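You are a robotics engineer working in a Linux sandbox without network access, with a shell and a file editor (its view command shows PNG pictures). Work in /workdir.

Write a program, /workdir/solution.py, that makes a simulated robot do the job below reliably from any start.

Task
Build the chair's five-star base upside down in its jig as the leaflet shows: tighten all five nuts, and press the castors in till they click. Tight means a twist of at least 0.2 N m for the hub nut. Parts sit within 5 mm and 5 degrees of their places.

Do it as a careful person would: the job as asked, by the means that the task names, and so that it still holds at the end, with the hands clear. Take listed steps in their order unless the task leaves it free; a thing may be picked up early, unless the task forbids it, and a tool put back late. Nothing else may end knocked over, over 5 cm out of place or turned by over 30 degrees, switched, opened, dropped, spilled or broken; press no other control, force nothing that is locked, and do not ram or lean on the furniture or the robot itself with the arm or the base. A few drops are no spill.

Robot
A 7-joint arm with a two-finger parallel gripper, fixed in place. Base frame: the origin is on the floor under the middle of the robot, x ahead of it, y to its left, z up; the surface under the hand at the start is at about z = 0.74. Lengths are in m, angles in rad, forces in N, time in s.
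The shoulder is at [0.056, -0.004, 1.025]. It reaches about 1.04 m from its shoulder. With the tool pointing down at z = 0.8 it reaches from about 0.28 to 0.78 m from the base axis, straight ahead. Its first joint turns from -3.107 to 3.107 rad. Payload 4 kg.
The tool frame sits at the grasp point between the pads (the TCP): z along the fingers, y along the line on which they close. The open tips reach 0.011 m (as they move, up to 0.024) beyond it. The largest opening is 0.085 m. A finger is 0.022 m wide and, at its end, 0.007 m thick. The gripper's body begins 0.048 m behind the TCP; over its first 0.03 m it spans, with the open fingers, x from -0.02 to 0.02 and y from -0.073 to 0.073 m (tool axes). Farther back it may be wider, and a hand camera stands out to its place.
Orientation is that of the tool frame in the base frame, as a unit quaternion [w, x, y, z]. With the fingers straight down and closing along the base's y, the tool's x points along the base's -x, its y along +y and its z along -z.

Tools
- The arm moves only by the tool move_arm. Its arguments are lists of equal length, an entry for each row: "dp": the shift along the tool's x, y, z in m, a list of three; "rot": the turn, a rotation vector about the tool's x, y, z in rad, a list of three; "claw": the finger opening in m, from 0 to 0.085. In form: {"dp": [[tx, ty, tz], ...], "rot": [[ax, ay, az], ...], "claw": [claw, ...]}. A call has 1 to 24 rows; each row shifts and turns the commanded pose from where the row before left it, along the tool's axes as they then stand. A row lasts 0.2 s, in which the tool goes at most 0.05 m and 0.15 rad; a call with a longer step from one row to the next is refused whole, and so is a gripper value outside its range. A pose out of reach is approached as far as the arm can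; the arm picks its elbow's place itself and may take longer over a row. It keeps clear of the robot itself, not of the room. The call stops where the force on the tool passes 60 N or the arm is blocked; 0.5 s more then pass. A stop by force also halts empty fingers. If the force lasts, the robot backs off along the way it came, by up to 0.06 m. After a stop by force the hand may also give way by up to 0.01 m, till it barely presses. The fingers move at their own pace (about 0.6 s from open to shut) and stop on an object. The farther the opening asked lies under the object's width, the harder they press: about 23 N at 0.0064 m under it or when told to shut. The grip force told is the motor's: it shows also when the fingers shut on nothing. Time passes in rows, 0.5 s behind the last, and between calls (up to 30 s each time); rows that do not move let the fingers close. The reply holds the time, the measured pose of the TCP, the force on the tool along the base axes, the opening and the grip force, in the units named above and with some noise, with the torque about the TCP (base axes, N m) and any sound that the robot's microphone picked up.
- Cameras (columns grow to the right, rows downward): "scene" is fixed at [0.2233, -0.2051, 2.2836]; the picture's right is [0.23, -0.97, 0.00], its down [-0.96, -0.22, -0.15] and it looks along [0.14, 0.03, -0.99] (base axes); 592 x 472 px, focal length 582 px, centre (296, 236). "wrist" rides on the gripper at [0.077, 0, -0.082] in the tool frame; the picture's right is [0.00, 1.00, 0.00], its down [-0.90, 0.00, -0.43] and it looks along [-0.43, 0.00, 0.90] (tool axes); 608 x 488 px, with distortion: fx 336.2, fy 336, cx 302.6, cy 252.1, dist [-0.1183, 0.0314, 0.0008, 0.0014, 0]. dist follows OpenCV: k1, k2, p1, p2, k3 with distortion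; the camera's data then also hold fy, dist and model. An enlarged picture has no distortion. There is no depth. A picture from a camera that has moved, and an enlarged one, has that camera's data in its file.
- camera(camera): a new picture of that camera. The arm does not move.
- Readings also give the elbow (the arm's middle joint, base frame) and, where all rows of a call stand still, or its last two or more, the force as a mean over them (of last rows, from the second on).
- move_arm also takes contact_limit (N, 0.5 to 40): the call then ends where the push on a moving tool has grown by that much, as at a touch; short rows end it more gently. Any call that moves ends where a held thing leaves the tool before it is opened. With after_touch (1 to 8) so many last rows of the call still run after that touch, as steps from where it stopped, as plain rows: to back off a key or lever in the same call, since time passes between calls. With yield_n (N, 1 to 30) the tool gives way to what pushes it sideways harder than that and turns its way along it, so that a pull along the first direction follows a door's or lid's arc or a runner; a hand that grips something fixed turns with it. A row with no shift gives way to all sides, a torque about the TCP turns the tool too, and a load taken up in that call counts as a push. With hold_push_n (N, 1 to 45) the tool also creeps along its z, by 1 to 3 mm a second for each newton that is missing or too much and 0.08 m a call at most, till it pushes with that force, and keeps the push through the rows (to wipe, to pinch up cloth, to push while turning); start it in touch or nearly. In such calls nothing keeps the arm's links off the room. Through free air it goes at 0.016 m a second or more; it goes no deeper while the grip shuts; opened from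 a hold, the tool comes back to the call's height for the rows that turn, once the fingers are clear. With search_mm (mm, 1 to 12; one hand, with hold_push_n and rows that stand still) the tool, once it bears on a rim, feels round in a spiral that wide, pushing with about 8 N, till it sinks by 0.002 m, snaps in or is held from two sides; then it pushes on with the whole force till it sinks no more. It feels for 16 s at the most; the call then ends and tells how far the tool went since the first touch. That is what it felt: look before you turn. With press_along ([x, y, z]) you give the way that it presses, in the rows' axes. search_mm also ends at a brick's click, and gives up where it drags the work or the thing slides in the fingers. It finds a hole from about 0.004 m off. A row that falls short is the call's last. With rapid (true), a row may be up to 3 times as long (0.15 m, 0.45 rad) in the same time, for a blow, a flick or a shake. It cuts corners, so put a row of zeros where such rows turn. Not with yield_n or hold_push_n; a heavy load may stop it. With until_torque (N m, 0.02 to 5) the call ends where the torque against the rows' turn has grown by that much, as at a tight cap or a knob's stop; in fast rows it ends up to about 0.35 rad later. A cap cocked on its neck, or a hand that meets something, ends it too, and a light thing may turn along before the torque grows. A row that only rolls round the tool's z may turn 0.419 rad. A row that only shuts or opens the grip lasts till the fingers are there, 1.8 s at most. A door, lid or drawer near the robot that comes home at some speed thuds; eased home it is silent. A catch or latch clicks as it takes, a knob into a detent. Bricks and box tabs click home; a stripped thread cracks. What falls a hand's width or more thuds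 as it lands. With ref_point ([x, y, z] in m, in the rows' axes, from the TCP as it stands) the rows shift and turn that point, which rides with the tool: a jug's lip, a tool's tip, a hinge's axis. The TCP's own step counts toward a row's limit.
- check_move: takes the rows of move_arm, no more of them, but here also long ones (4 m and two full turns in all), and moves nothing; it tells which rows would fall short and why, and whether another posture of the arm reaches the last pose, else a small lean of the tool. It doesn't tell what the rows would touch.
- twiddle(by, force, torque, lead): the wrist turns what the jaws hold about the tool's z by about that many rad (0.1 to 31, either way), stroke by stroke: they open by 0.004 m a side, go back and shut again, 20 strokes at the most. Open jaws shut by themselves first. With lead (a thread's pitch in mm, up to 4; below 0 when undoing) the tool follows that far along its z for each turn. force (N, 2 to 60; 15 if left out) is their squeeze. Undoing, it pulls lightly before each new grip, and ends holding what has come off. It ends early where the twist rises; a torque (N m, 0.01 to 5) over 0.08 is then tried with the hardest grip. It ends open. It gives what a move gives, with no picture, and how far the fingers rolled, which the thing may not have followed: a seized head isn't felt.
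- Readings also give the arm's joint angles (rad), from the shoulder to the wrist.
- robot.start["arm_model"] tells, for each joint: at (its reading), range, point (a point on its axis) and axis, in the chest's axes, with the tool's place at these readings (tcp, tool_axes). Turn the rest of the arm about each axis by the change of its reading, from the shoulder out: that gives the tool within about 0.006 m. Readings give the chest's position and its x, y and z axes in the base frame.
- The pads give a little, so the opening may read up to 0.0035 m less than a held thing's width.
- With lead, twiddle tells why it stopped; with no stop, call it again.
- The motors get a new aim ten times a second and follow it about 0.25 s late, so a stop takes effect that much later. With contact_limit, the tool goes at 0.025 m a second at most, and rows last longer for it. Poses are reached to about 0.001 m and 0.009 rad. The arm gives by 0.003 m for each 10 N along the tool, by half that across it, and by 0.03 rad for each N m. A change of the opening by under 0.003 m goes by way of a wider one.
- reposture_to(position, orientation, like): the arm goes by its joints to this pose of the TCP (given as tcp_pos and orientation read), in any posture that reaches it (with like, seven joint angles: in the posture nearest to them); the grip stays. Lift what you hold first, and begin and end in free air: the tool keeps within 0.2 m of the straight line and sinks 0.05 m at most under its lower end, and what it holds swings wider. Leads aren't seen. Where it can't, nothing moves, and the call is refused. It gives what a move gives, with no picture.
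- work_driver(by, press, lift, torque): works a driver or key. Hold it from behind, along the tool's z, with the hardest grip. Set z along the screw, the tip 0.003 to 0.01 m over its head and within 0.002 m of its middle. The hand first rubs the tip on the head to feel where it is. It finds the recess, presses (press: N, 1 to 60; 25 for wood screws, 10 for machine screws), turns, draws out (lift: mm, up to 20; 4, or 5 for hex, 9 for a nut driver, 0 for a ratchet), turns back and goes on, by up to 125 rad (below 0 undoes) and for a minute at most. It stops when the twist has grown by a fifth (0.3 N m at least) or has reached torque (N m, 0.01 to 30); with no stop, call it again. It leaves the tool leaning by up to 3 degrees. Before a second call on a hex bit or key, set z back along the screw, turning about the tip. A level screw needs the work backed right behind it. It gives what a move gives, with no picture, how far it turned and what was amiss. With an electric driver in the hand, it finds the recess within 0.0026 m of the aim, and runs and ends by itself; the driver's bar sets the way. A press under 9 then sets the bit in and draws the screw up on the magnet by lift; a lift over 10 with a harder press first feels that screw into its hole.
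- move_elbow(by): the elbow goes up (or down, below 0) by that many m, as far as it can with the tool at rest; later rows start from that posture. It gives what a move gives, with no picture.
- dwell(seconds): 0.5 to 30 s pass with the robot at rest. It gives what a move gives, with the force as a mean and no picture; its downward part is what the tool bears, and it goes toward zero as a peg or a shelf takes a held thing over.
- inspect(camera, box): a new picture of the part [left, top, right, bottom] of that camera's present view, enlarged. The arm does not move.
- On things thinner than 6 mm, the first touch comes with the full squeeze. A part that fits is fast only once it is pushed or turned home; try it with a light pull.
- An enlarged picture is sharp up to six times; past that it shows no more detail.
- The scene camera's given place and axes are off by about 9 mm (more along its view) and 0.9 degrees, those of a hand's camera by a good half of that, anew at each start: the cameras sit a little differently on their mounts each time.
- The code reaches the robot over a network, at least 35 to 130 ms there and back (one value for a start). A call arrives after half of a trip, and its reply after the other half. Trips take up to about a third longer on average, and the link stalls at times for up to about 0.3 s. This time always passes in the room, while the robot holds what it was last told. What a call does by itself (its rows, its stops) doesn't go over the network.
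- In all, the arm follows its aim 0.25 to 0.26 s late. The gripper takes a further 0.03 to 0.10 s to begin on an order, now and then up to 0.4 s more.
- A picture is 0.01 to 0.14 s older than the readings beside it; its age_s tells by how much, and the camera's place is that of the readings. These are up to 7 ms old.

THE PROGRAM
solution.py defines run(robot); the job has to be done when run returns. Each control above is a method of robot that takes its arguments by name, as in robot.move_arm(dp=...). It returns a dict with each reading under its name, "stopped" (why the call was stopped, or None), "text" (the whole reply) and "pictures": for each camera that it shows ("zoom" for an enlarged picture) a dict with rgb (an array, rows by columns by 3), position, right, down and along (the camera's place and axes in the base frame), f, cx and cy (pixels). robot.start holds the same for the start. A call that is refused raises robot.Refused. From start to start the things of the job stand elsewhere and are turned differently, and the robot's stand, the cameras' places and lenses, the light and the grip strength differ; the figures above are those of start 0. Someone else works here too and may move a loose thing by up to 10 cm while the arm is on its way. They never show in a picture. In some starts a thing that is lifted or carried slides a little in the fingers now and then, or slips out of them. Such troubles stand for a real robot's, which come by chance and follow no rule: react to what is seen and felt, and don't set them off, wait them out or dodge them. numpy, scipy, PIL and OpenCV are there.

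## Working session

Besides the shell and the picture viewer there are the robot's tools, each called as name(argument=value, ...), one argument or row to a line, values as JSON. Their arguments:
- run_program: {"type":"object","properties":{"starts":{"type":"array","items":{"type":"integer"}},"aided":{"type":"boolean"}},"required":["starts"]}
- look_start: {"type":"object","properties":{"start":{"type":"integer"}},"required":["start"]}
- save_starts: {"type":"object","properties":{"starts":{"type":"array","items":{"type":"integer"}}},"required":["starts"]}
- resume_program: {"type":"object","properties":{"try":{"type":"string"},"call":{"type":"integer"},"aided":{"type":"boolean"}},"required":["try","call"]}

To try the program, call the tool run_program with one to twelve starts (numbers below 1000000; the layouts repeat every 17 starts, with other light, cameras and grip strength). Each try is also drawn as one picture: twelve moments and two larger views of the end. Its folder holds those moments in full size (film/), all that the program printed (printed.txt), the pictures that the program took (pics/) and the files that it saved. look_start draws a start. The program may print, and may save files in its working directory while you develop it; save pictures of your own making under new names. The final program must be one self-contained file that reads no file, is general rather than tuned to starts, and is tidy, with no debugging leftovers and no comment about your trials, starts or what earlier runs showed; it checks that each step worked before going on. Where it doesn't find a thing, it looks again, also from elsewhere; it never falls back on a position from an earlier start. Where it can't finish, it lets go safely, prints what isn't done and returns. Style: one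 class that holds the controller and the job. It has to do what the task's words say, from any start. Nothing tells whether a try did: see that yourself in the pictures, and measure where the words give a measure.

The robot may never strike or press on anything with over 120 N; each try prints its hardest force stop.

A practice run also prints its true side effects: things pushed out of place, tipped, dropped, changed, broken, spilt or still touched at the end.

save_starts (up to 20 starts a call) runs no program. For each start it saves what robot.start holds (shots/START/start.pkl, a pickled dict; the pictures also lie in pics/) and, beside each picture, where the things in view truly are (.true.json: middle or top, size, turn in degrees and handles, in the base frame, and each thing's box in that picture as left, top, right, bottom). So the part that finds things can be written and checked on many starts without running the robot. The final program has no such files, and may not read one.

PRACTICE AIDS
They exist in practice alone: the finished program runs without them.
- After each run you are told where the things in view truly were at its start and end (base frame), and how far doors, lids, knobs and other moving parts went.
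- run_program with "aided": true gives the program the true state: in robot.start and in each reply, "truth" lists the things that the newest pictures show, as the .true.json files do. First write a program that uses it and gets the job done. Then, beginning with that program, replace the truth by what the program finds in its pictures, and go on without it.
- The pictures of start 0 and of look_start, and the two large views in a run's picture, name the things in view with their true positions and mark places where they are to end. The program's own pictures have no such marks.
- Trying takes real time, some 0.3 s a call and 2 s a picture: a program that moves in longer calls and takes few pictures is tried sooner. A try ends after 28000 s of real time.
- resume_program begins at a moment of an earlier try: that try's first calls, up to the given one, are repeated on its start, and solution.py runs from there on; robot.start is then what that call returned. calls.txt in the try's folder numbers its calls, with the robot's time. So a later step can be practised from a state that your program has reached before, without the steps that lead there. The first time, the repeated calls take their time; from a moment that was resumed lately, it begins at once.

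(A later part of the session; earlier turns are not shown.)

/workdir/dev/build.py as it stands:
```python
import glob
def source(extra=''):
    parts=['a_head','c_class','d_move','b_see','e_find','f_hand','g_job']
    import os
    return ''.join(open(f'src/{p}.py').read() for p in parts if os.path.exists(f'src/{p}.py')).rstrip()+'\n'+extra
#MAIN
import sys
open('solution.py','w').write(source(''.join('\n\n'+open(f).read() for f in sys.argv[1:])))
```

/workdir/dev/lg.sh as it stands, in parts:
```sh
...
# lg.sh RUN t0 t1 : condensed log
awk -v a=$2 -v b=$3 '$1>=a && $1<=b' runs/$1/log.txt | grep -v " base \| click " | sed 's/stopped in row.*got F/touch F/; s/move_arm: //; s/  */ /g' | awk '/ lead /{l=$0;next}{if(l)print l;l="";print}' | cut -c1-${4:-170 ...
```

run_program(
  starts=[40,41,42,43,44,45,46,47,48,49,50,51],
)

```text
start 40: the program ran to its end; ended at 2185 s after 843 calls; force stops 0; side effects: none; picture: runs/032_start40/film.png
truly, at the start (base frame, m): base hub middle [0.781, -0.45, 0.769], turned -66.0 degrees; clamp plate middle [0.52, -0.483, 0.751], turned -75.0 degrees; chair leg middle [0.36, 0.404, 0.759], turned 88.0 degrees; chair leg middle [0.444, 0.373, 0.759], turned 100.0 degrees; chair leg middle [0.53, 0.393, 0.759], turned 84.0 degrees; chair leg middle [0.611, 0.305, 0.759], turned 80.0 degrees; chair leg middle [0.807, 0.378, 0.759], turned 63.0 degrees; hub nut middle [0.373, 0.142, 0.747], turned -89.0 degrees; twin castor middle [0.33, -0.267, 0.791], turned -5.0 degrees; hub nut middle [0.356, 0.071, 0.747], turned -78.0 degrees; twin castor middle [0.33, -0.345, 0.791], turned 0.0 degrees; hub nut middle [0.278, 0.106, 0.747], turned -91.0 degrees; twin castor middle [0.33, -0.423, 0.791],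 turned 5.0 degrees; hub nut middle [0.346, 0.241, 0.747], turned -100.0 degrees; twin castor middle [0.33, -0.507, 0.791], turned -5.0 degrees; hub nut middle [0.294, 0.198, 0.747], turned -94.0 degrees
truly, at the end (base frame, m): base hub middle [0.581, -0.055, 0.782], turned 54.0 degrees; clamp plate middle [0.573, -0.057, 0.803], turned -18.0 degrees; chair leg middle [0.406, -0.051, 0.779], turned -180.0 degrees; chair leg middle [0.523, 0.109, 0.779], turned 108.0 degrees; chair leg middle [0.523, -0.21, 0.779], turned -108.0 degrees; chair leg middle [0.711, 0.048, 0.779], turned 36.0 degrees; chair leg middle [0.71, -0.148, 0.779], turned -36.0 degrees; hub nut middle [0.509, -0.05, 0.805], turned -177.0 degrees; twin castor middle [0.288, -0.051, 0.821], turned -180.0 degrees; hub nut middle [0.554, 0.013, 0.805], turned -158.0 degrees; twin castor middle [0.487, 0.222, 0.821], turned 108.0 degrees; hub nut middle [0.554, -0.113, 0.805], turned -175.0 degrees; twin castor middle [0.485, -0.323, 0.821], turned -109.0 degrees; hub nut middle [0.628, -0.011, 0.805], turned -146.0 degrees; twin castor middle [0.807, 0.117, 0.821], turned 36.0 degrees; hub nut middle [0.628, -0.089, 0.805], turned -166.0 degrees
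464 #266 clamp plate: the fingers closed to 0.000 m and not on the clamp plate
2185 #843 The base is built.

start 41: the program ran to its end; ended at 2181 s after 912 calls; force stops 0; side effects: none; picture: runs/032_start41/film.png
truly, at the start (base frame, m): base hub middle [0.705, -0.451, 0.769], turned -87.0 degrees; clamp plate middle [0.499, -0.644, 0.751], turned -92.0 degrees; chair leg middle [0.393, 0.304, 0.759], turned 86.0 degrees; chair leg middle [0.459, 0.306, 0.759], turned 96.0 degrees; chair leg middle [0.535, 0.326, 0.759], turned 99.0 degrees; chair leg middle [0.626, 0.316, 0.759], turned 86.0 degrees; chair leg middle [0.695, 0.317, 0.759], turned 91.0 degrees; hub nut middle [0.379, 0.083, 0.747], turned -114.0 degrees; twin castor middle [0.33, -0.367, 0.791], turned -5.0 degrees; hub nut middle [0.422, -0.077, 0.747], turned -68.0 degrees; twin castor middle [0.33, -0.445, 0.791], turned 0.0 degrees; hub nut middle [0.382, -0.026, 0.747], turned -59.0 degrees; twin castor middle [0.33, -0.523, 0.791], turned 5.0 degrees; hub nut middle [0.399, 0.033, 0.747], turned -71.0 degrees; twin castor middle [0.33, -0.607, 0.791], turned -5.0 degrees; hub nut middle [0.314, 0.183, 0.747], turned -126.0 degrees
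truly, at the end (base frame, m): base hub middle [0.568, -0.149, 0.782], turned -90.0 degrees; clamp plate middle [0.569, -0.15, 0.803], turned -90.0 degrees; chair leg middle [0.408, -0.15, 0.779], turned 180.0 degrees; chair leg middle [0.524, 0.01, 0.779], turned 108.0 degrees; chair leg middle [0.524, -0.309, 0.779], turned -108.0 degrees; chair leg middle [0.712, -0.052, 0.779], turned 36.0 degrees; chair leg middle [0.711, -0.248, 0.779], turned -36.0 degrees; hub nut middle [0.629, -0.188, 0.805], turned -143.0 degrees; twin castor middle [0.29, -0.15, 0.821], turned -180.0 degrees; hub nut middle [0.629, -0.111, 0.805], turned -114.0 degrees; twin castor middle [0.488, 0.122, 0.821], turned 108.0 degrees; hub nut middle [0.555, -0.087, 0.805], turned -98.0 degrees; twin castor middle [0.487, -0.421, 0.821], turned -108.0 degrees; hub nut middle [0.509, -0.149, 0.805], turned -140.0 degrees; twin castor middle [0.808, 0.017, 0.821], turned 36.0 degrees; hub nut middle [0.555, -0.212, 0.805], turned 155.0 degrees
2181 #912 The base is built.

start 42: the program ran to its end; ended at 2252 s after 871 calls; force stops 0; side effects: none; picture: runs/032_start42/film.png
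truly, at the start (base frame, m): base hub middle [0.736, -0.555, 0.769], turned -108.0 degrees; clamp plate middle [0.485, -0.566, 0.751], turned -91.0 degrees; chair leg middle [0.38, 0.2, 0.759], turned 79.0 degrees; chair leg middle [0.466, 0.278, 0.759], turned 93.0 degrees; chair leg middle [0.552, 0.343, 0.759], turned 87.0 degrees; chair leg middle [0.621, 0.269, 0.759], turned 96.0 degrees; chair leg middle [0.681, 0.325, 0.759], turned 92.0 degrees; hub nut middle [0.407, 0.033, 0.747], turned -117.0 degrees; twin castor middle [0.33, -0.367, 0.791], turned -5.0 degrees; hub nut middle [0.334, 0.033, 0.747], turned -72.0 degrees; twin castor middle [0.33, -0.445, 0.791], turned 0.0 degrees; hub nut middle [0.283, 0.096, 0.747], turned -84.0 degrees; twin castor middle [0.33, -0.523, 0.791], turned 5.0 degrees; hub nut middle [0.272, 0.151, 0.747], turned -82.0 degrees; twin castor middle [0.33, -0.607, 0.791], turned -5.0 degrees; hub nut middle [0.277, 0.227, 0.747], turned -100.0 degrees
truly, at the end (base frame, m): base hub middle [0.573, -0.158, 0.782], turned -18.0 degrees; clamp plate middle [0.573, -0.157, 0.803], turned -18.0 degrees; chair leg middle [0.408, -0.15, 0.779], turned 180.0 degrees; chair leg middle [0.523, 0.009, 0.779], turned 108.0 degrees; chair leg middle [0.523, -0.309, 0.779], turned -108.0 degrees; chair leg middle [0.712, -0.051, 0.779], turned 36.0 degrees; chair leg middle [0.711, -0.25, 0.779], turned -36.0 degrees; hub nut middle [0.629, -0.112, 0.805], turned -146.0 degrees; twin castor middle [0.289, -0.149, 0.821], turned 180.0 degrees; hub nut middle [0.629, -0.19, 0.805], turned -125.0 degrees; twin castor middle [0.486, 0.121, 0.821], turned 108.0 degrees; hub nut middle [0.555, -0.213, 0.805], turned -148.0 degrees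; twin castor middle [0.486, -0.422, 0.821], turned -108.0 degrees; hub nut middle [0.556, -0.088, 0.805], turned -107.0 degrees; twin castor middle [0.807, 0.019, 0.821], turned 36.0 degrees; hub nut middle [0.51, -0.15, 0.805], turned 150.0 degrees
1833 #634 castor: the castor is not home
2252 #871 The base is built.

start 43: the program ran to its end; ended at 2161 s after 890 calls; force stops 0; side effects: none; picture: runs/032_start43/film.png
truly, at the start (base frame, m): base hub middle [0.772, -0.503, 0.769], turned -117.0 degrees; clamp plate middle [0.501, -0.559, 0.751], turned -66.0 degrees; chair leg middle [0.369, 0.224, 0.759], turned 85.0 degrees; chair leg middle [0.468, 0.284, 0.759], turned 93.0 degrees; chair leg middle [0.539, 0.33, 0.759], turned 97.0 degrees; chair leg middle [0.618, 0.193, 0.759], turned 85.0 degrees; chair leg middle [0.735, 0.178, 0.759], turned 85.0 degrees; hub nut middle [0.409, 0.051, 0.747], turned -76.0 degrees; twin castor middle [0.33, -0.367, 0.791], turned -5.0 degrees; hub nut middle [0.387, -0.021, 0.747], turned -57.0 degrees; twin castor middle [0.33, -0.445, 0.791], turned 0.0 degrees; hub nut middle [0.279, 0.089, 0.747], turned -93.0 degrees; twin castor middle [0.33, -0.523, 0.791], turned 5.0 degrees; hub nut middle [0.28, 0.045, 0.747], turned -101.0 degrees; twin castor middle [0.33, -0.607, 0.791], turned -5.0 degrees; hub nut middle [0.312, 0.257, 0.747], turned -87.0 degrees
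truly, at the end (base frame, m): base hub middle [0.572, -0.157, 0.782], turned -19.0 degrees; clamp plate middle [0.572, -0.157, 0.803], turned -19.0 degrees; chair leg middle [0.406, -0.15, 0.779], turned -179.0 degrees; chair leg middle [0.523, 0.01, 0.779], turned 108.0 degrees; chair leg middle [0.522, -0.308, 0.779], turned -108.0 degrees; chair leg middle [0.712, -0.052, 0.779], turned 36.0 degrees; chair leg middle [0.71, -0.248, 0.779], turned -36.0 degrees; hub nut middle [0.509, -0.149, 0.805], turned -121.0 degrees; twin castor middle [0.288, -0.152, 0.821], turned -179.0 degrees; hub nut middle [0.628, -0.189, 0.805], turned -82.0 degrees; twin castor middle [0.486, 0.122, 0.821], turned 108.0 degrees; hub nut middle [0.555, -0.086, 0.805], turned -139.0 degrees; twin castor middle [0.485, -0.42, 0.821], turned -108.0 degrees; hub nut middle [0.554, -0.212, 0.805], turned 167.0 degrees; twin castor middle [0.808, 0.017, 0.821], turned 35.0 degrees; hub nut middle [0.628, -0.111, 0.805], turned -177.0 degrees
2161 #890 The base is built.

start 44: the program ran to its end; ended at 2153 s after 849 calls; force stops 0; side effects: none; picture: runs/032_start44/film.png
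truly, at the start (base frame, m): base hub middle [0.715, -0.514, 0.769], turned -75.0 degrees; clamp plate middle [0.486, -0.645, 0.751], turned -102.0 degrees; chair leg middle [0.39, 0.307, 0.759], turned 86.0 degrees; chair leg middle [0.472, 0.272, 0.759], turned 90.0 degrees; chair leg middle [0.555, 0.312, 0.759], turned 90.0 degrees; chair leg middle [0.609, 0.261, 0.759], turned 90.0 degrees; chair leg middle [0.76, 0.173, 0.759], turned 68.0 degrees; hub nut middle [0.422, 0.096, 0.747], turned -76.0 degrees; twin castor middle [0.33, -0.367, 0.791], turned -5.0 degrees; hub nut middle [0.374, 0.146, 0.747], turned -74.0 degrees; twin castor middle [0.33, -0.445, 0.791], turned 0.0 degrees; hub nut middle [0.306, 0.035, 0.747], turned -109.0 degrees; twin castor middle [0.33, -0.523, 0.791], turned 5.0 degrees; hub nut middle [0.297, 0.114, 0.747], turned -91.0 degrees; twin castor middle [0.33, -0.607, 0.791], turned -5.0 degrees; hub nut middle [0.316, 0.174, 0.747], turned -75.0 degrees
truly, at the end (base frame, m): base hub middle [0.573, -0.143, 0.782], turned -162.0 degrees; clamp plate middle [0.567, -0.15, 0.803], turned -91.0 degrees; chair leg middle [0.408, -0.148, 0.779], turned 180.0 degrees; chair leg middle [0.523, 0.009, 0.779], turned 108.0 degrees; chair leg middle [0.523, -0.31, 0.779], turned -108.0 degrees; chair leg middle [0.711, -0.051, 0.779], turned 36.0 degrees; chair leg middle [0.711, -0.25, 0.779], turned -36.0 degrees; hub nut middle [0.629, -0.112, 0.805], turned -169.0 degrees; twin castor middle [0.29, -0.148, 0.821], turned 180.0 degrees; hub nut middle [0.509, -0.15, 0.805], turned -153.0 degrees; twin castor middle [0.487, 0.121, 0.821], turned 108.0 degrees; hub nut middle [0.554, -0.213, 0.805], turned -149.0 degrees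; twin castor middle [0.486, -0.422, 0.821], turned -109.0 degrees; hub nut middle [0.555, -0.087, 0.805], turned -140.0 degrees; twin castor middle [0.806, 0.019, 0.821], turned 36.0 degrees; hub nut middle [0.628, -0.189, 0.805], turned -139.0 degrees
452 #269 clamp plate: the fingers met something on their way to the clamp plate
2153 #849 The base is built.

start 45: the program ran to its end; ended at 2098 s after 810 calls; force stops 0; side effects: none; picture: runs/032_start45/film.png
truly, at the start (base frame, m): base hub middle [0.818, -0.33, 0.769], turned -112.0 degrees; clamp plate middle [0.543, -0.444, 0.751], turned -82.0 degrees; chair leg middle [0.372, 0.499, 0.759], turned 100.0 degrees; chair leg middle [0.449, 0.54, 0.759], turned 93.0 degrees; chair leg middle [0.515, 0.53, 0.759], turned 91.0 degrees; chair leg middle [0.595, 0.501, 0.759], turned 101.0 degrees; chair leg middle [0.762, 0.442, 0.759], turned 114.0 degrees; hub nut middle [0.39, 0.212, 0.747], turned -125.0 degrees; twin castor middle [0.33, -0.167, 0.791], turned -5.0 degrees; hub nut middle [0.442, 0.15, 0.747], turned -86.0 degrees; twin castor middle [0.33, -0.245, 0.791], turned 0.0 degrees; hub nut middle [0.304, 0.173, 0.747], turned -123.0 degrees; twin castor middle [0.33, -0.323, 0.791], turned 5.0 degrees; hub nut middle [0.285, 0.321, 0.747], turned -57.0 degrees; twin castor middle [0.33, -0.407, 0.791], turned -5.0 degrees; hub nut middle [0.388, 0.297, 0.747], turned -63.0 degrees
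truly, at the end (base frame, m): base hub middle [0.572, 0.057, 0.782], turned -162.0 degrees; clamp plate middle [0.572, 0.043, 0.803], turned -18.0 degrees; chair leg middle [0.406, 0.05, 0.779], turned 180.0 degrees; chair leg middle [0.523, -0.11, 0.779], turned -108.0 degrees; chair leg middle [0.522, 0.21, 0.779], turned 108.0 degrees; chair leg middle [0.711, -0.048, 0.779], turned -36.0 degrees; chair leg middle [0.71, 0.148, 0.779], turned 36.0 degrees; hub nut middle [0.628, 0.011, 0.805], turned 143.0 degrees; twin castor middle [0.288, 0.051, 0.821], turned 180.0 degrees; hub nut middle [0.509, 0.05, 0.805], turned -125.0 degrees; twin castor middle [0.487, -0.223, 0.821], turned -108.0 degrees; hub nut middle [0.554, -0.013, 0.805], turned -173.0 degrees; twin castor middle [0.485, 0.322, 0.821], turned 109.0 degrees; hub nut middle [0.554, 0.113, 0.805], turned -127.0 degrees; twin castor middle [0.807, -0.117, 0.821], turned -35.0 degrees; hub nut middle [0.628, 0.088, 0.805], turned -133.0 degrees
2098 #810 The base is built.

start 46: the program ran to its end; ended at 2059 s after 816 calls; force stops 0; side effects: none; picture: runs/032_start46/film.png
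truly, at the start (base frame, m): base hub middle [0.77, -0.51, 0.769], turned -72.0 degrees; clamp plate middle [0.525, -0.564, 0.751], turned -85.0 degrees; chair leg middle [0.383, 0.337, 0.759], turned 99.0 degrees; chair leg middle [0.461, 0.309, 0.759], turned 85.0 degrees; chair leg middle [0.526, 0.347, 0.759], turned 87.0 degrees; chair leg middle [0.618, 0.179, 0.759], turned 87.0 degrees; chair leg middle [0.685, 0.204, 0.759], turned 87.0 degrees; hub nut middle [0.381, -0.036, 0.747], turned -74.0 degrees; twin castor middle [0.33, -0.367, 0.791], turned -5.0 degrees; hub nut middle [0.427, 0.134, 0.747], turned -60.0 degrees; twin castor middle [0.33, -0.445, 0.791], turned 0.0 degrees; hub nut middle [0.328, -0.049, 0.747], turned -69.0 degrees; twin castor middle [0.33, -0.523, 0.791], turned 5.0 degrees; hub nut middle [0.34, 0.067, 0.747], turned -96.0 degrees; twin castor middle [0.33, -0.607, 0.791], turned -5.0 degrees; hub nut middle [0.289, 0.081, 0.747], turned -55.0 degrees
truly, at the end (base frame, m): base hub middle [0.572, -0.144, 0.782], turned -162.0 degrees; clamp plate middle [0.572, -0.157, 0.803], turned -18.0 degrees; chair leg middle [0.406, -0.151, 0.779], turned -180.0 degrees; chair leg middle [0.522, 0.008, 0.779], turned 108.0 degrees; chair leg middle [0.522, -0.311, 0.779], turned -108.0 degrees; chair leg middle [0.711, -0.052, 0.779], turned 36.0 degrees; chair leg middle [0.711, -0.249, 0.779], turned -35.0 degrees; hub nut middle [0.509, -0.151, 0.805], turned -125.0 degrees; twin castor middle [0.288, -0.151, 0.821], turned -179.0 degrees; hub nut middle [0.628, -0.112, 0.805], turned -121.0 degrees; twin castor middle [0.485, 0.121, 0.821], turned 109.0 degrees; hub nut middle [0.554, -0.088, 0.805], turned -111.0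 degrees; twin castor middle [0.485, -0.423, 0.821], turned -108.0 degrees; hub nut middle [0.628, -0.19, 0.805], turned -125.0 degrees; twin castor middle [0.806, 0.018, 0.821], turned 36.0 degrees; hub nut middle [0.554, -0.214, 0.805], turned -134.0 degrees
2059 #816 The base is built.

start 47: the program ran to its end; ended at 2405 s after 932 calls; force stops 0; side effects: none; picture: runs/032_start47/film.png
truly, at the start (base frame, m): base hub middle [0.73, -0.559, 0.769], turned -58.0 degrees; clamp plate middle [0.485, -0.597, 0.751], turned -106.0 degrees; chair leg middle [0.383, 0.335, 0.759], turned 81.0 degrees; chair leg middle [0.474, 0.335, 0.759], turned 90.0 degrees; chair leg middle [0.544, 0.309, 0.759], turned 84.0 degrees; chair leg middle [0.606, 0.327, 0.759], turned 89.0 degrees; chair leg middle [0.692, 0.165, 0.759], turned 106.0 degrees; hub nut middle [0.385, -0.079, 0.747], turned -86.0 degrees; twin castor middle [0.33, -0.367, 0.791], turned -5.0 degrees; hub nut middle [0.354, 0.068, 0.747], turned -91.0 degrees; twin castor middle [0.33, -0.445, 0.791], turned 0.0 degrees; hub nut middle [0.401, 0.15, 0.747], turned -100.0 degrees; twin castor middle [0.33, -0.523, 0.791], turned 5.0 degrees; hub nut middle [0.401, 0.064, 0.747], turned -81.0 degrees; twin castor middle [0.33, -0.607, 0.791], turned -5.0 degrees; hub nut middle [0.3, 0.206, 0.747], turned -71.0 degrees
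truly, at the end (base frame, m): base hub middle [0.581, -0.155, 0.782], turned 54.0 degrees; clamp plate middle [0.566, -0.151, 0.803], turned -90.0 degrees; chair leg middle [0.406, -0.151, 0.779], turned 180.0 degrees; chair leg middle [0.523, 0.009, 0.779], turned 108.0 degrees; chair leg middle [0.523, -0.31, 0.779], turned -108.0 degrees; chair leg middle [0.71, -0.052, 0.779], turned 36.0 degrees; chair leg middle [0.711, -0.25, 0.779], turned -36.0 degrees; hub nut middle [0.628, -0.19, 0.805], turned -115.0 degrees; twin castor middle [0.288, -0.151, 0.821], turned -179.0 degrees; hub nut middle [0.554, -0.214, 0.805], turned -138.0 degrees; twin castor middle [0.486, -0.422, 0.821], turned -108.0 degrees; hub nut middle [0.628, -0.112, 0.805], turned -175.0 degrees; twin castor middle [0.806, 0.018, 0.821], turned 36.0 degrees; hub nut middle [0.509, -0.151, 0.805], turned -124.0 degrees; twin castor middle [0.807, -0.319, 0.821], turned -36.0 degrees; hub nut middle [0.554, -0.088, 0.805], turned -135.0 degrees
1782 #624 castor: the castor slipped out of the fingers
1946 #689 castor: the fingers met something on their way to the castor
2022 #716 castor: the fingers met something on their way to the castor
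2405 #932 The base is built.

start 48: the program ran to its end; ended at 2066 s after 770 calls; force stops 0; side effects: none; picture: runs/032_start48/film.png
truly, at the start (base frame, m): base hub middle [0.748, -0.491, 0.769], turned -73.0 degrees; clamp plate middle [0.479, -0.637, 0.751], turned -83.0 degrees; chair leg middle [0.388, 0.305, 0.759], turned 90.0 degrees; chair leg middle [0.442, 0.26, 0.759], turned 88.0 degrees; chair leg middle [0.544, 0.338, 0.759], turned 88.0 degrees; chair leg middle [0.608, 0.222, 0.759], turned 87.0 degrees; chair leg middle [0.694, 0.326, 0.759], turned 101.0 degrees; hub nut middle [0.327, -0.06, 0.747], turned -112.0 degrees; twin castor middle [0.33, -0.367, 0.791], turned -5.0 degrees; hub nut middle [0.381, 0.02, 0.747], turned -71.0 degrees; twin castor middle [0.33, -0.445, 0.791], turned 0.0 degrees; hub nut middle [0.365, 0.153, 0.747], turned -77.0 degrees; twin castor middle [0.33, -0.523, 0.791], turned 5.0 degrees; hub nut middle [0.438, 0.035, 0.747], turned -118.0 degrees; twin castor middle [0.33, -0.607, 0.791], turned -5.0 degrees; hub nut middle [0.293, 0.136, 0.747], turned -83.0 degrees
truly, at the end (base frame, m): base hub middle [0.573, -0.143, 0.782], turned -162.0 degrees; clamp plate middle [0.573, -0.157, 0.803], turned -18.0 degrees; chair leg middle [0.407, -0.15, 0.779], turned -180.0 degrees; chair leg middle [0.522, 0.009, 0.779], turned 108.0 degrees; chair leg middle [0.523, -0.31, 0.779], turned -108.0 degrees; chair leg middle [0.711, -0.053, 0.779], turned 36.0 degrees; chair leg middle [0.71, -0.249, 0.779], turned -36.0 degrees; hub nut middle [0.555, -0.088, 0.805], turned -143.0 degrees; twin castor middle [0.289, -0.151, 0.821], turned -179.0 degrees; hub nut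 middle [0.628, -0.189, 0.805], turned -117.0 degrees; twin castor middle [0.485, 0.122, 0.821], turned 108.0 degrees; hub nut middle [0.509, -0.15, 0.805], turned -166.0 degrees; twin castor middle [0.486, -0.423, 0.821], turned -108.0 degrees; hub nut middle [0.629, -0.112, 0.805], turned -177.0 degrees; twin castor middle [0.807, 0.016, 0.821], turned 35.0 degrees; hub nut middle [0.555, -0.213, 0.805], turned -147.0 degrees
2066 #770 The base is built.

start 49: the program ran to its end; ended at 2100 s after 856 calls; force stops 0; side effects: none; picture: runs/032_start49/film.png
truly, at the start (base frame, m): base hub middle [0.759, -0.53, 0.769], turned -72.0 degrees; clamp plate middle [0.517, -0.654, 0.751], turned -84.0 degrees; chair leg middle [0.375, 0.336, 0.759], turned 96.0 degrees; chair leg middle [0.447, 0.28, 0.759], turned 92.0 degrees; chair leg middle [0.52, 0.34, 0.759], turned 97.0 degrees; chair leg middle [0.617, 0.345, 0.759], turned 93.0 degrees; chair leg middle [0.73, 0.193, 0.759], turned 81.0 degrees; hub nut middle [0.336, -0.075, 0.747], turned -86.0 degrees; twin castor middle [0.33, -0.367, 0.791], turned -5.0 degrees; hub nut middle [0.369, -0.012, 0.747], turned -84.0 degrees; twin castor middle [0.33, -0.445, 0.791], turned 0.0 degrees; hub nut middle [0.369, 0.148, 0.747], turned -126.0 degrees; twin castor middle [0.33, -0.523, 0.791], turned 5.0 degrees; hub nut middle [0.373, 0.057, 0.747], turned -128.0 degrees; twin castor middle [0.33, -0.607, 0.791], turned -5.0 degrees; hub nut middle [0.29, 0.192, 0.747], turned -73.0 degrees
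truly, at the end (base frame, m): base hub middle [0.572, -0.143, 0.782], turned -162.0 degrees; clamp plate middle [0.573, -0.158, 0.803], turned -18.0 degrees; chair leg middle [0.406, -0.149, 0.779], turned 180.0 degrees; chair leg middle [0.521, 0.01, 0.779], turned 108.0 degrees; chair leg middle [0.523, -0.31, 0.779], turned -108.0 degrees; chair leg middle [0.711, -0.051, 0.779], turned 36.0 degrees; chair leg middle [0.711, -0.249, 0.779], turned -36.0 degrees; hub nut middle [0.554, -0.213, 0.805], turned -116.0 degrees; twin castor middle [0.288, -0.149, 0.821], turned 180.0 degrees; hub nut middle [0.628, -0.189, 0.805], turned -105.0 degrees; twin castor middle [0.485, 0.122, 0.821], turned 108.0 degrees; hub nut middle [0.628, -0.112, 0.805], turned 136.0 degrees; twin castor middle [0.486, -0.422, 0.821], turned -108.0 degrees; hub nut middle [0.509, -0.151, 0.805], turned 162.0 degrees; twin castor middle [0.806, 0.019, 0.821], turned 36.0 degrees; hub nut middle [0.554, -0.088, 0.805], turned -153.0 degrees
2100 #856 The base is built.

start 50: the program ran to its end; ended at 2039 s after 781 calls; force stops 0; side effects: none; picture: runs/032_start50/film.png
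truly, at the start (base frame, m): base hub middle [0.717, -0.498, 0.769], turned -101.0 degrees; clamp plate middle [0.491, -0.627, 0.751], turned -106.0 degrees; chair leg middle [0.353, 0.307, 0.759], turned 93.0 degrees; chair leg middle [0.411, 0.313, 0.759], turned 87.0 degrees; chair leg middle [0.512, 0.293, 0.759], turned 77.0 degrees; chair leg middle [0.604, 0.227, 0.759], turned 88.0 degrees; chair leg middle [0.725, 0.29, 0.759], turned 65.0 degrees; hub nut middle [0.304, -0.023, 0.747], turned -87.0 degrees; twin castor middle [0.33, -0.367, 0.791], turned -5.0 degrees; hub nut middle [0.372, 0.14, 0.747], turned -77.0 degrees; twin castor middle [0.33, -0.445, 0.791], turned 0.0 degrees; hub nut middle [0.271, 0.092, 0.747], turned -87.0 degrees; twin castor middle [0.33, -0.523, 0.791], turned 5.0 degrees; hub nut middle [0.304, 0.155, 0.747], turned -63.0 degrees; twin castor middle [0.33, -0.607, 0.791], turned -5.0 degrees; hub nut middle [0.294, 0.22, 0.747], turned -65.0 degrees
truly, at the end (base frame, m): base hub middle [0.573, -0.158, 0.782], turned -18.0 degrees; clamp plate middle [0.568, -0.151, 0.803], turned -90.0 degrees; chair leg middle [0.408, -0.15, 0.779], turned 180.0 degrees; chair leg middle [0.524, 0.009, 0.779], turned 108.0 degrees; chair leg middle [0.523, -0.311, 0.779], turned -108.0 degrees; chair leg middle [0.711, -0.052, 0.779], turned 36.0 degrees; chair leg middle [0.712, -0.249, 0.779], turned -36.0 degrees; hub nut middle [0.555, -0.088, 0.805], turned -148.0 degrees; twin castor middle [0.29, -0.15, 0.821], turned 180.0 degrees; hub nut middle [0.629, -0.112, 0.805], turned -148.0 degrees; twin castor middle [0.488, 0.122, 0.821], turned 108.0 degrees; hub nut middle [0.555, -0.213, 0.805], turned -147.0 degrees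; twin castor middle [0.486, -0.423, 0.821], turned -108.0 degrees; hub nut middle [0.629, -0.189, 0.805], turned -126.0 degrees; twin castor middle [0.806, 0.018, 0.821], turned 36.0 degrees; hub nut middle [0.509, -0.151, 0.805], turned -153.0 degrees
2039 #781 The base is built.

start 51: the program ran to its end; ended at 2040 s after 829 calls; force stops 0; side effects: none; picture: runs/032_start51/film.png
truly, at the start (base frame, m): base hub middle [0.717, -0.482, 0.769], turned -51.0 degrees; clamp plate middle [0.473, -0.608, 0.751], turned -92.0 degrees; chair leg middle [0.397, 0.238, 0.759], turned 87.0 degrees; chair leg middle [0.457, 0.294, 0.759], turned 92.0 degrees; chair leg middle [0.522, 0.296, 0.759], turned 93.0 degrees; chair leg middle [0.597, 0.274, 0.759], turned 92.0 degrees; chair leg middle [0.738, 0.19, 0.759], turned 117.0 degrees; hub nut middle [0.282, -0.036, 0.747], turned -74.0 degrees; twin castor middle [0.33, -0.367, 0.791], turned -5.0 degrees; hub nut middle [0.431, 0.09, 0.747], turned -83.0 degrees; twin castor middle [0.33, -0.445, 0.791], turned 0.0 degrees; hub nut middle [0.292, 0.078, 0.747], turned -107.0 degrees; twin castor middle [0.33, -0.523, 0.791], turned 5.0 degrees; hub nut middle [0.401, 0.026, 0.747], turned -83.0 degrees; twin castor middle [0.33, -0.607, 0.791], turned -5.0 degrees; hub nut middle [0.346, 0.09, 0.747], turned -101.0 degrees
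truly, at the end (base frame, m): base hub middle [0.581, -0.155, 0.782], turned 54.0 degrees; clamp plate middle [0.573, -0.157, 0.803], turned -18.0 degrees; chair leg middle [0.408, -0.151, 0.779], turned 180.0 degrees; chair leg middle [0.523, 0.009, 0.779], turned 108.0 degrees; chair leg middle [0.524, -0.311, 0.779], turned -107.0 degrees; chair leg middle [0.71, -0.05, 0.779], turned 37.0 degrees; chair leg middle [0.712, -0.248, 0.779], turned -35.0 degrees; hub nut middle [0.554, -0.213, 0.805], turned -115.0 degrees; twin castor middle [0.289, -0.151, 0.821], turned -179.0 degrees; hub nut middle [0.628, -0.112, 0.805], turned -144.0 degrees; twin castor middle [0.486, 0.122, 0.821], turned 108.0 degrees; hub nut middle [0.555, -0.088, 0.805], turned -165.0 degrees; twin castor middle [0.489, -0.424, 0.821], turned -107.0 degrees; hub nut middle [0.509, -0.15, 0.805], turned -134.0 degrees; twin castor middle [0.805, 0.02, 0.821], turned 37.0 degrees; hub nut middle [0.628, -0.19, 0.805], turned -171.0 degrees
2040 #829 The base is built.
```

```bash
cd /workdir; awk '$1>=1770 && $1<=1960' runs/032_start42/log.txt | sed 's/  */ /g; s/stopped in row.*got F/touch F/' | cut -c1-175; echo; awk '$1>=1770 && $1<=2130' runs/032_start47/log.txt | grep -v " base \| lead \| click " | sed 's/  */ /g; s/stopped in row.*got F/touch F/' | cut -c1-185
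```

```text
 1781.8 #600 grip castor d [-1.1 0.1 0.6] r [ 0.001 -0.005 0.012] 0.71 w 0.0530 
 1781.8 #600 base leg d [ 0.7 -0.7 0. ] r [0. 0. 0.003] 0.76 w 0.0530 
 1797.1 #613 lead castor d [ 0.5 -0. 22.3] r [-0. 0.002 -0.001] -0.03 w 0.0530 
 1799.7 #614 lead castor d [-0.8 0.3 20.4] r [-0.001 0.004 -0.001] 0.84 w 0.0530 
 1801.5 #615 lead castor d [-0.8 0.1 18.3] r [ 0.003 -0.001 -0.001] -0.7 w 0.0525 
 1803.4 #616 lead castor d [-0.7 0.1 18.4] r [ 0.001 0. -0.002] -0.15 w 0.0525 
 1805.2 #617 lead castor d [-0.8 0.2 18.2] r [-0.004 0.003 0.006] 1.11 w 0.0525 
 1808.3 #619 click castor d [0.4 0.1 6. ] r [-0. 0.002 -0.001] -1.2 w 0.0525 
 1809.5 #620 click castor d [0.4 0.1 5.8] r [-0. 0.002 -0.001] 0.92 w 0.0525 
 1810.8 #621 click castor d [0.4 0.1 5.5] r [-0. 0.002 -0.001] 0.99 w 0.0525 
 1812.0 #622 click castor d [ 0.6 -0. 3.9] r [-0.002 -0. 0. ] 0.33 w 0.0525 
 1813.3 #623 click castor d [ 0.4 -0. 2.4] r [ 0.002 -0.004 0. ] -0.42 w 0.0525 
 1814.5 #624 click castor d [ 0.4 -0.2 2.4] r [ 0. -0.006 0. ] 0.97 w 0.0525 
 1815.7 #625 click castor d [ 0.4 -0.1 2.1] r [ 0. -0.004 -0.002] 2.3 w 0.0525 
 1817.0 #626 click castor d [ 0.5 -0.2 2. ] r [ 0. -0.006 0. ] 3.52 w 0.0525 
 1818.2 #627 move_arm: heard snap stopped None F [-8.1, 6.1, 5.0] at [0.8061, -0.3176, 0.8509] q [-0.38, 1.148, -0.049, 0.625, 0.171, 0.976, 2.833]
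 1818.2 #627 click castor d [ 0.5 -0. 1.5] r [ 0.001 -0.006 -0.002] 4.65 w 0.0525 
 1832.6 #634 base leg d [0.4 2.3 0. ] r [ 0. 0. -0.014] 0.66 w 0.0671 
 1832.6 #634 review castor d [-4.8 3.3 3. ] r [ 0.003 0.061 -0.003] 0.74 w 0.0671 
 1832.6 #634 PRINT castor: the castor is not home
 1861.1 #650 locate castor d [-13.3 9.8 -42.6] r [-0.004 -0.018 -0.624] 0.8 w 0.0854 at [ 0.807 -0.319 0.822] tilt 1 yaw -36 att 0 TRUTH None None None
 1897.2 #653 pick castor d [-0. -0.3 0. ] r [0. 0. 0.006] 0.8 w 0.0664 
 1897.2 #653 PLAN castor at [ 0.807 -0.319 0.822] att 0 cost 0.07 place 4 pinch [0.019 0. 0.063] lean 0.48 -> att 0 at [ 0.807 -0.32 0.821] lean 0.46
 1911.8 #666 click castor d [0.7 1.1 1.7] r [-0. -0.005 0.012] 2.17 w 0.0522 
 1913.0 #667 click castor d [0.7 1. 1.7] r [-0. -0.005 0.012] 3.59 w 0.0522 
 1914.3 #668 click castor d [0.4 0.9 1.7] r [-0.001 -0.003 0.011] 4.71 w 0.0522 
 1915.5 #669 click castor d [0.5 0.8 1.6] r [-0.001 -0.003 0.01 ] 5.52 w 0.0522 
 1916.7 #670 click castor d [0.5 0.8 1.6] r [-0.001 -0.003 0.01 ] 6.28 w 0.0522 
 1918.0 #671 click castor d [0.4 0.7 1.6] r [-0.001 -0.001 0.009] 8.22 w 0.0522 
 1919.2 #672 click castor d [0.4 0.6 1.6] r [-0.001 -0.001 0.009] 9.66 w 0.0522 
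 1920.4 #673 click castor d [0.4 0.6 1.6] r [-0.001 -0.001 0.009] 10.98 w 0.0522 
 1921.7 #674 click castor d [0.4 0.5 1.6] r [-0.001 -0.001 0.009] 11.6 w 0.0522 
 1922.9 #675 click castor d [0.4 0.5 1.6] r [-0.001 -0.001 0.009] 12.65 w 0.0522 
 1924.1 #676 click castor d [0.4 0.5 1.6] r [-0.001 -0.001 0.009] 13.89 w 0.0522 
 1925.4 #677 click castor d [0.4 0.4 1.5] r [-0.001 -0.001 0.009] 14.99 w 0.0522 
 1926.6 #678 click castor d [0.4 0.4 1.5] r [-0.003 -0.002 0.007] 15.52 w 0.0522 
 1927.8 #679 click castor d [0.7 0.3 1.5] r [-0.002 -0.003 0.007] 17.39 w 0.0522 
 1955.1 #698 pull castor d [-0. -0.7 1.4] r [-0.004 -0. 0.002] -3.65 w 0.0522 

 1781.5 #624 move_arm: heard None stopped stopped in row 12: the held thing left the tool; the commanded pose is now the measured one F [0.2, -0.4, -0.5] at [0.4359, -0.6501, 0.8567] q 
 1781.5 #624 PRINT castor: the castor slipped out of the fingers
 1811.0 #640 locate castor d [-34.9 48.4 -8.8] r [ 1.761 -0.954 1.519] 0.71 w 0.0849 at [ 0.45 -0.466 0.767] tilt 99 yaw -57 att 1 TRUTH None None None
 1847.1 #643 pick castor d [-0.3 -0.6 0. ] r [ 0.006 -0. -0.001] 0.67 w 0.0660 
 1847.1 #643 PLAN castor at [ 0.45 -0.467 0.767] att 1 cost 0.00 place None pinch [0.019 0. 0.063] lean 0.00 -> att 1 at [ 0.449 -0.533 0.766] lean 0.01
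 1863.3 #655 grip castor d [-0.3 -0.8 6.8] r [-0.002 0.046 0.002] 0.67 w 0.0522 
 1898.8 #678 locate castor d [-23.1 -39.7 -9.3] r [-1.727 -0.993 -1.477] 0.66 w 0.0853 at [ 0.45 -0.532 0.767] tilt 99 yaw 60 att 1 TRUTH None None None
 1937.1 #682 pick castor d [-0.4 0.1 0. ] r [-0.009 0. 0.001] 0.66 w 0.0665 
 1937.1 #682 PLAN castor at [ 0.45 -0.533 0.767] att 1 cost 0.22 place 1 pinch [0.019 0. 0.063] lean 0.84 -> att 0 at [0.486 0.124 0.821] lean 0.89
 1940.4 #684 move_arm: heard None stopped touch F [0.0, 1.1, 0.2] at [0.4695, -0.5002, 0.7815] q [-0.161, 1.244, 0.796, 1.227, 0.126, 0.841, -1.696]
 1942.7 #686 move_arm: heard None stopped touch F [0.3, -0.2, 0.4] at [0.4695, -0.5025, 0.7815] q [-0.166, 1.244, 0.796, 1.225, 0.124, 0.836, -1.693]
 1944.8 #688 move_arm: heard None stopped touch F [0.2, 0.3, 0.4] at [0.4691, -0.502, 0.7815] q [-0.166, 1.243, 0.796, 1.227, 0.124, 0.834, -1.691]
 1946.0 #689 PRINT castor: the fingers met something on their way to the castor
 1977.5 #706 locate castor d [-22.9 -39.8 -9.9] r [-1.723 -0.993 -1.48 ] 0.67 w 0.0854 at [ 0.45 -0.532 0.767] tilt 99 yaw 60 att 1 TRUTH None None None
 2012.6 #709 pick castor d [-0.5 -0. 0. ] r [-0.01 0. 0.002] 0.68 w 0.0665 
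 2012.6 #709 PLAN castor at [ 0.45 -0.533 0.767] att 1 cost 0.20 place 1 pinch [0.019 0. 0.063] lean 0.78 -> att 0 at [0.486 0.124 0.821] lean 0.94
 2016.1 #711 move_arm: heard None stopped touch F [-0.9, 0.8, 0.1] at [0.4646, -0.5092, 0.776] q [-0.354, 1.14, 0.429, 1.222, 0.518, 0.878, -1.915]
 2018.3 #713 move_arm: heard None stopped touch F [-0.6, 0.0, -0.5] at [0.4645, -0.5086, 0.7758] q [-0.354, 1.14, 0.429, 1.223, 0.517, 0.876, -1.915]
 2020.5 #715 move_arm: heard None stopped touch F [-0.9, -0.4, 0.5] at [0.4646, -0.5088, 0.776] q [-0.354, 1.14, 0.431, 1.223, 0.517, 0.874, -1.913]
 2021.6 #716 PRINT castor: the fingers met something on their way to the castor
 2050.1 #732 locate castor d [-23.1 -40. -10.8] r [-1.725 -0.993 -1.482] 0.65 w 0.0851 at [ 0.45 -0.533 0.766] tilt 99 yaw 60 att 1 TRUTH None None None
 2084.0 #735 pick castor d [-0.4 -0.4 -0. ] r [-0.008 -0. 0.001] 0.67 w 0.0666 
 2084.0 #735 PLAN castor at [ 0.45 -0.533 0.766] att 1 cost 0.19 place 1 pinch [0.019 0. 0.063] lean 0.78 -> att 0 at [0.486 0.124 0.821] lean 0.94
 2087.5 #737 move_arm: heard None stopped touch F [0.4, 0.1, 0.2] at [0.4653, -0.5077, 0.7756] q [-0.271, 1.182, 0.613, 1.216, 0.293, 0.846, -1.778]
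 2106.8 #747 grip castor d [-1. -0.6 0.2] r [-0.003 -0.003 -0.016] 0.61 w 0.0525 
```

```bash
cd /workdir; for d in runs/031_* runs/032_*; do echo $d torque $(grep " twiddle " $d/log.txt | grep -c torque) snaps $(grep -c "heard.*snap" $d/log.txt) pulls $(grep -c " pull " $d/log.txt) search $(grep -c SEARCH $d/log.txt) crack $(grep -c crack $d/log.txt) thud $(grep -c thud $d/log.txt) $(grep " stock " $d/log.txt | grep -c rack); done
```

```text
runs/031_start21 torque 5 snaps 5 pulls 0 search 0 crack 0 thud 0 1
runs/031_start22 torque 5 snaps 5 pulls 0 search 0 crack 0 thud 0 1
runs/031_start23 torque 5 snaps 5 pulls 0 search 0 crack 0 thud 0 1
runs/031_start24 torque 5 snaps 5 pulls 0 search 2 crack 0 thud 0 1
runs/031_start25 torque 5 snaps 5 pulls 0 search 0 crack 0 thud 0 1
runs/031_start26 torque 5 snaps 5 pulls 0 search 0 crack 0 thud 0 1
runs/031_start27 torque 5 snaps 5 pulls 0 search 2 crack 0 thud 0 1
runs/031_start28 torque 5 snaps 5 pulls 0 search 1 crack 0 thud 0 1
runs/031_start29 torque 5 snaps 5 pulls 0 search 1 crack 0 thud 0 1
runs/031_start30 torque 5 snaps 5 pulls 0 search 0 crack 0 thud 0 1
runs/031_start31 torque 5 snaps 5 pulls 0 search 1 crack 0 thud 0 1
runs/031_start38 torque 5 snaps 5 pulls 0 search 2 crack 0 thud 0 1
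runs/032_start40 torque 5 snaps 5 pulls 0 search 1 crack 0 thud 0 1
runs/032_start41 torque 5 snaps 5 pulls 0 search 1 crack 0 thud 0 1
runs/032_start42 torque 5 snaps 5 pulls 1 search 1 crack 0 thud 0 1
runs/032_start43 torque 5 snaps 5 pulls 0 search 0 crack 0 thud 0 1
runs/032_start44 torque 5 snaps 5 pulls 0 search 2 crack 0 thud 0 1
runs/032_start45 torque 5 snaps 5 pulls 0 search 2 crack 0 thud 0 1
runs/032_start46 torque 5 snaps 5 pulls 0 search 0 crack 0 thud 0 1
runs/032_start47 torque 5 snaps 5 pulls 0 search 1 crack 0 thud 0 1
runs/032_start48 torque 5 snaps 5 pulls 0 search 0 crack 0 thud 0 1
runs/032_start49 torque 5 snaps 5 pulls 0 search 2 crack 0 thud 0 1
runs/032_start50 torque 5 snaps 5 pulls 0 search 2 crack 0 thud 0 1
runs/032_start51 torque 5 snaps 5 pulls 0 search 0 crack 0 thud 0 1
```

```bash
cd /workdir; ls; ls src dev; wc -l src/*; cat dev/final.py
```

```text
dev
log.txt
pics
runs
shots
solution.py
src
src_020
src_022
src_024
src_031
start0
dev:
a1.py
base0.py
build.py
cal0.npy
cal0.py
dims1.py
dims2.py
dims3.py
ev.py
final.py
final_a.py
fixed_020_start1.pkl
fixed_020_start10.pkl
fixed_020_start2.pkl
fixed_020_start3.pkl
fixed_020_start4.pkl
fixed_020_start5.pkl
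fixed_020_start6.pkl
fixed_020_start7.pkl
fixed_020_start8.pkl
fixed_020_start9.pkl
geo.py
hash.py
hubplan.py
kin.py
lg.sh
mont.py
notes.py
off.py
r1.py
r2.py
r3.py
r4.py
r5.py
r6.py
r7.py
res.py
scene_a.png
scene_b.png
show.py
stock_020_start1.pkl
stock_020_start2.pkl
stock_020_start4.pkl
stock_020_start6.pkl
sub.py
t1.py
t10.py
t11.py
t12.py
t13.py
t14.py
t15.py
t16.py
t17.py
t2.py
t20.py
t21.py
t22.py
t23.py
t24.py
t25.py
t26.py
t27.py
t28.py
t29.py
t3.py
t30.py
t31.py
t32.py
t33.py
t34.py
t35.py
t4.py
t5.py
t6.py
t7.py
t8.py
t9.py
tr.py
truths.py
v.png
v0.png
v1.png
v2.png
v3.png
wrist_a.png
wrist_b.png
x.py

src:
a_head.py
b_see.py
c_class.py
d_move.py
e_find.py
f_hand.py
g_job.py
  432 src/a_head.py
  152 src/b_see.py
   28 src/c_class.py
  194 src/d_move.py
  313 src/e_find.py
  313 src/f_hand.py
  294 src/g_job.py
 1726 total
import re
exec(open('dev/build.py').read().split('#MAIN')[0])
s=''.join(l for l in source().splitlines(True) if 'self.note(' not in l and '#DBG' not in l)
open('solution.py','w').write(s+'\n\ndef run(robot):\n    ChairBase(robot).work()\n')
```

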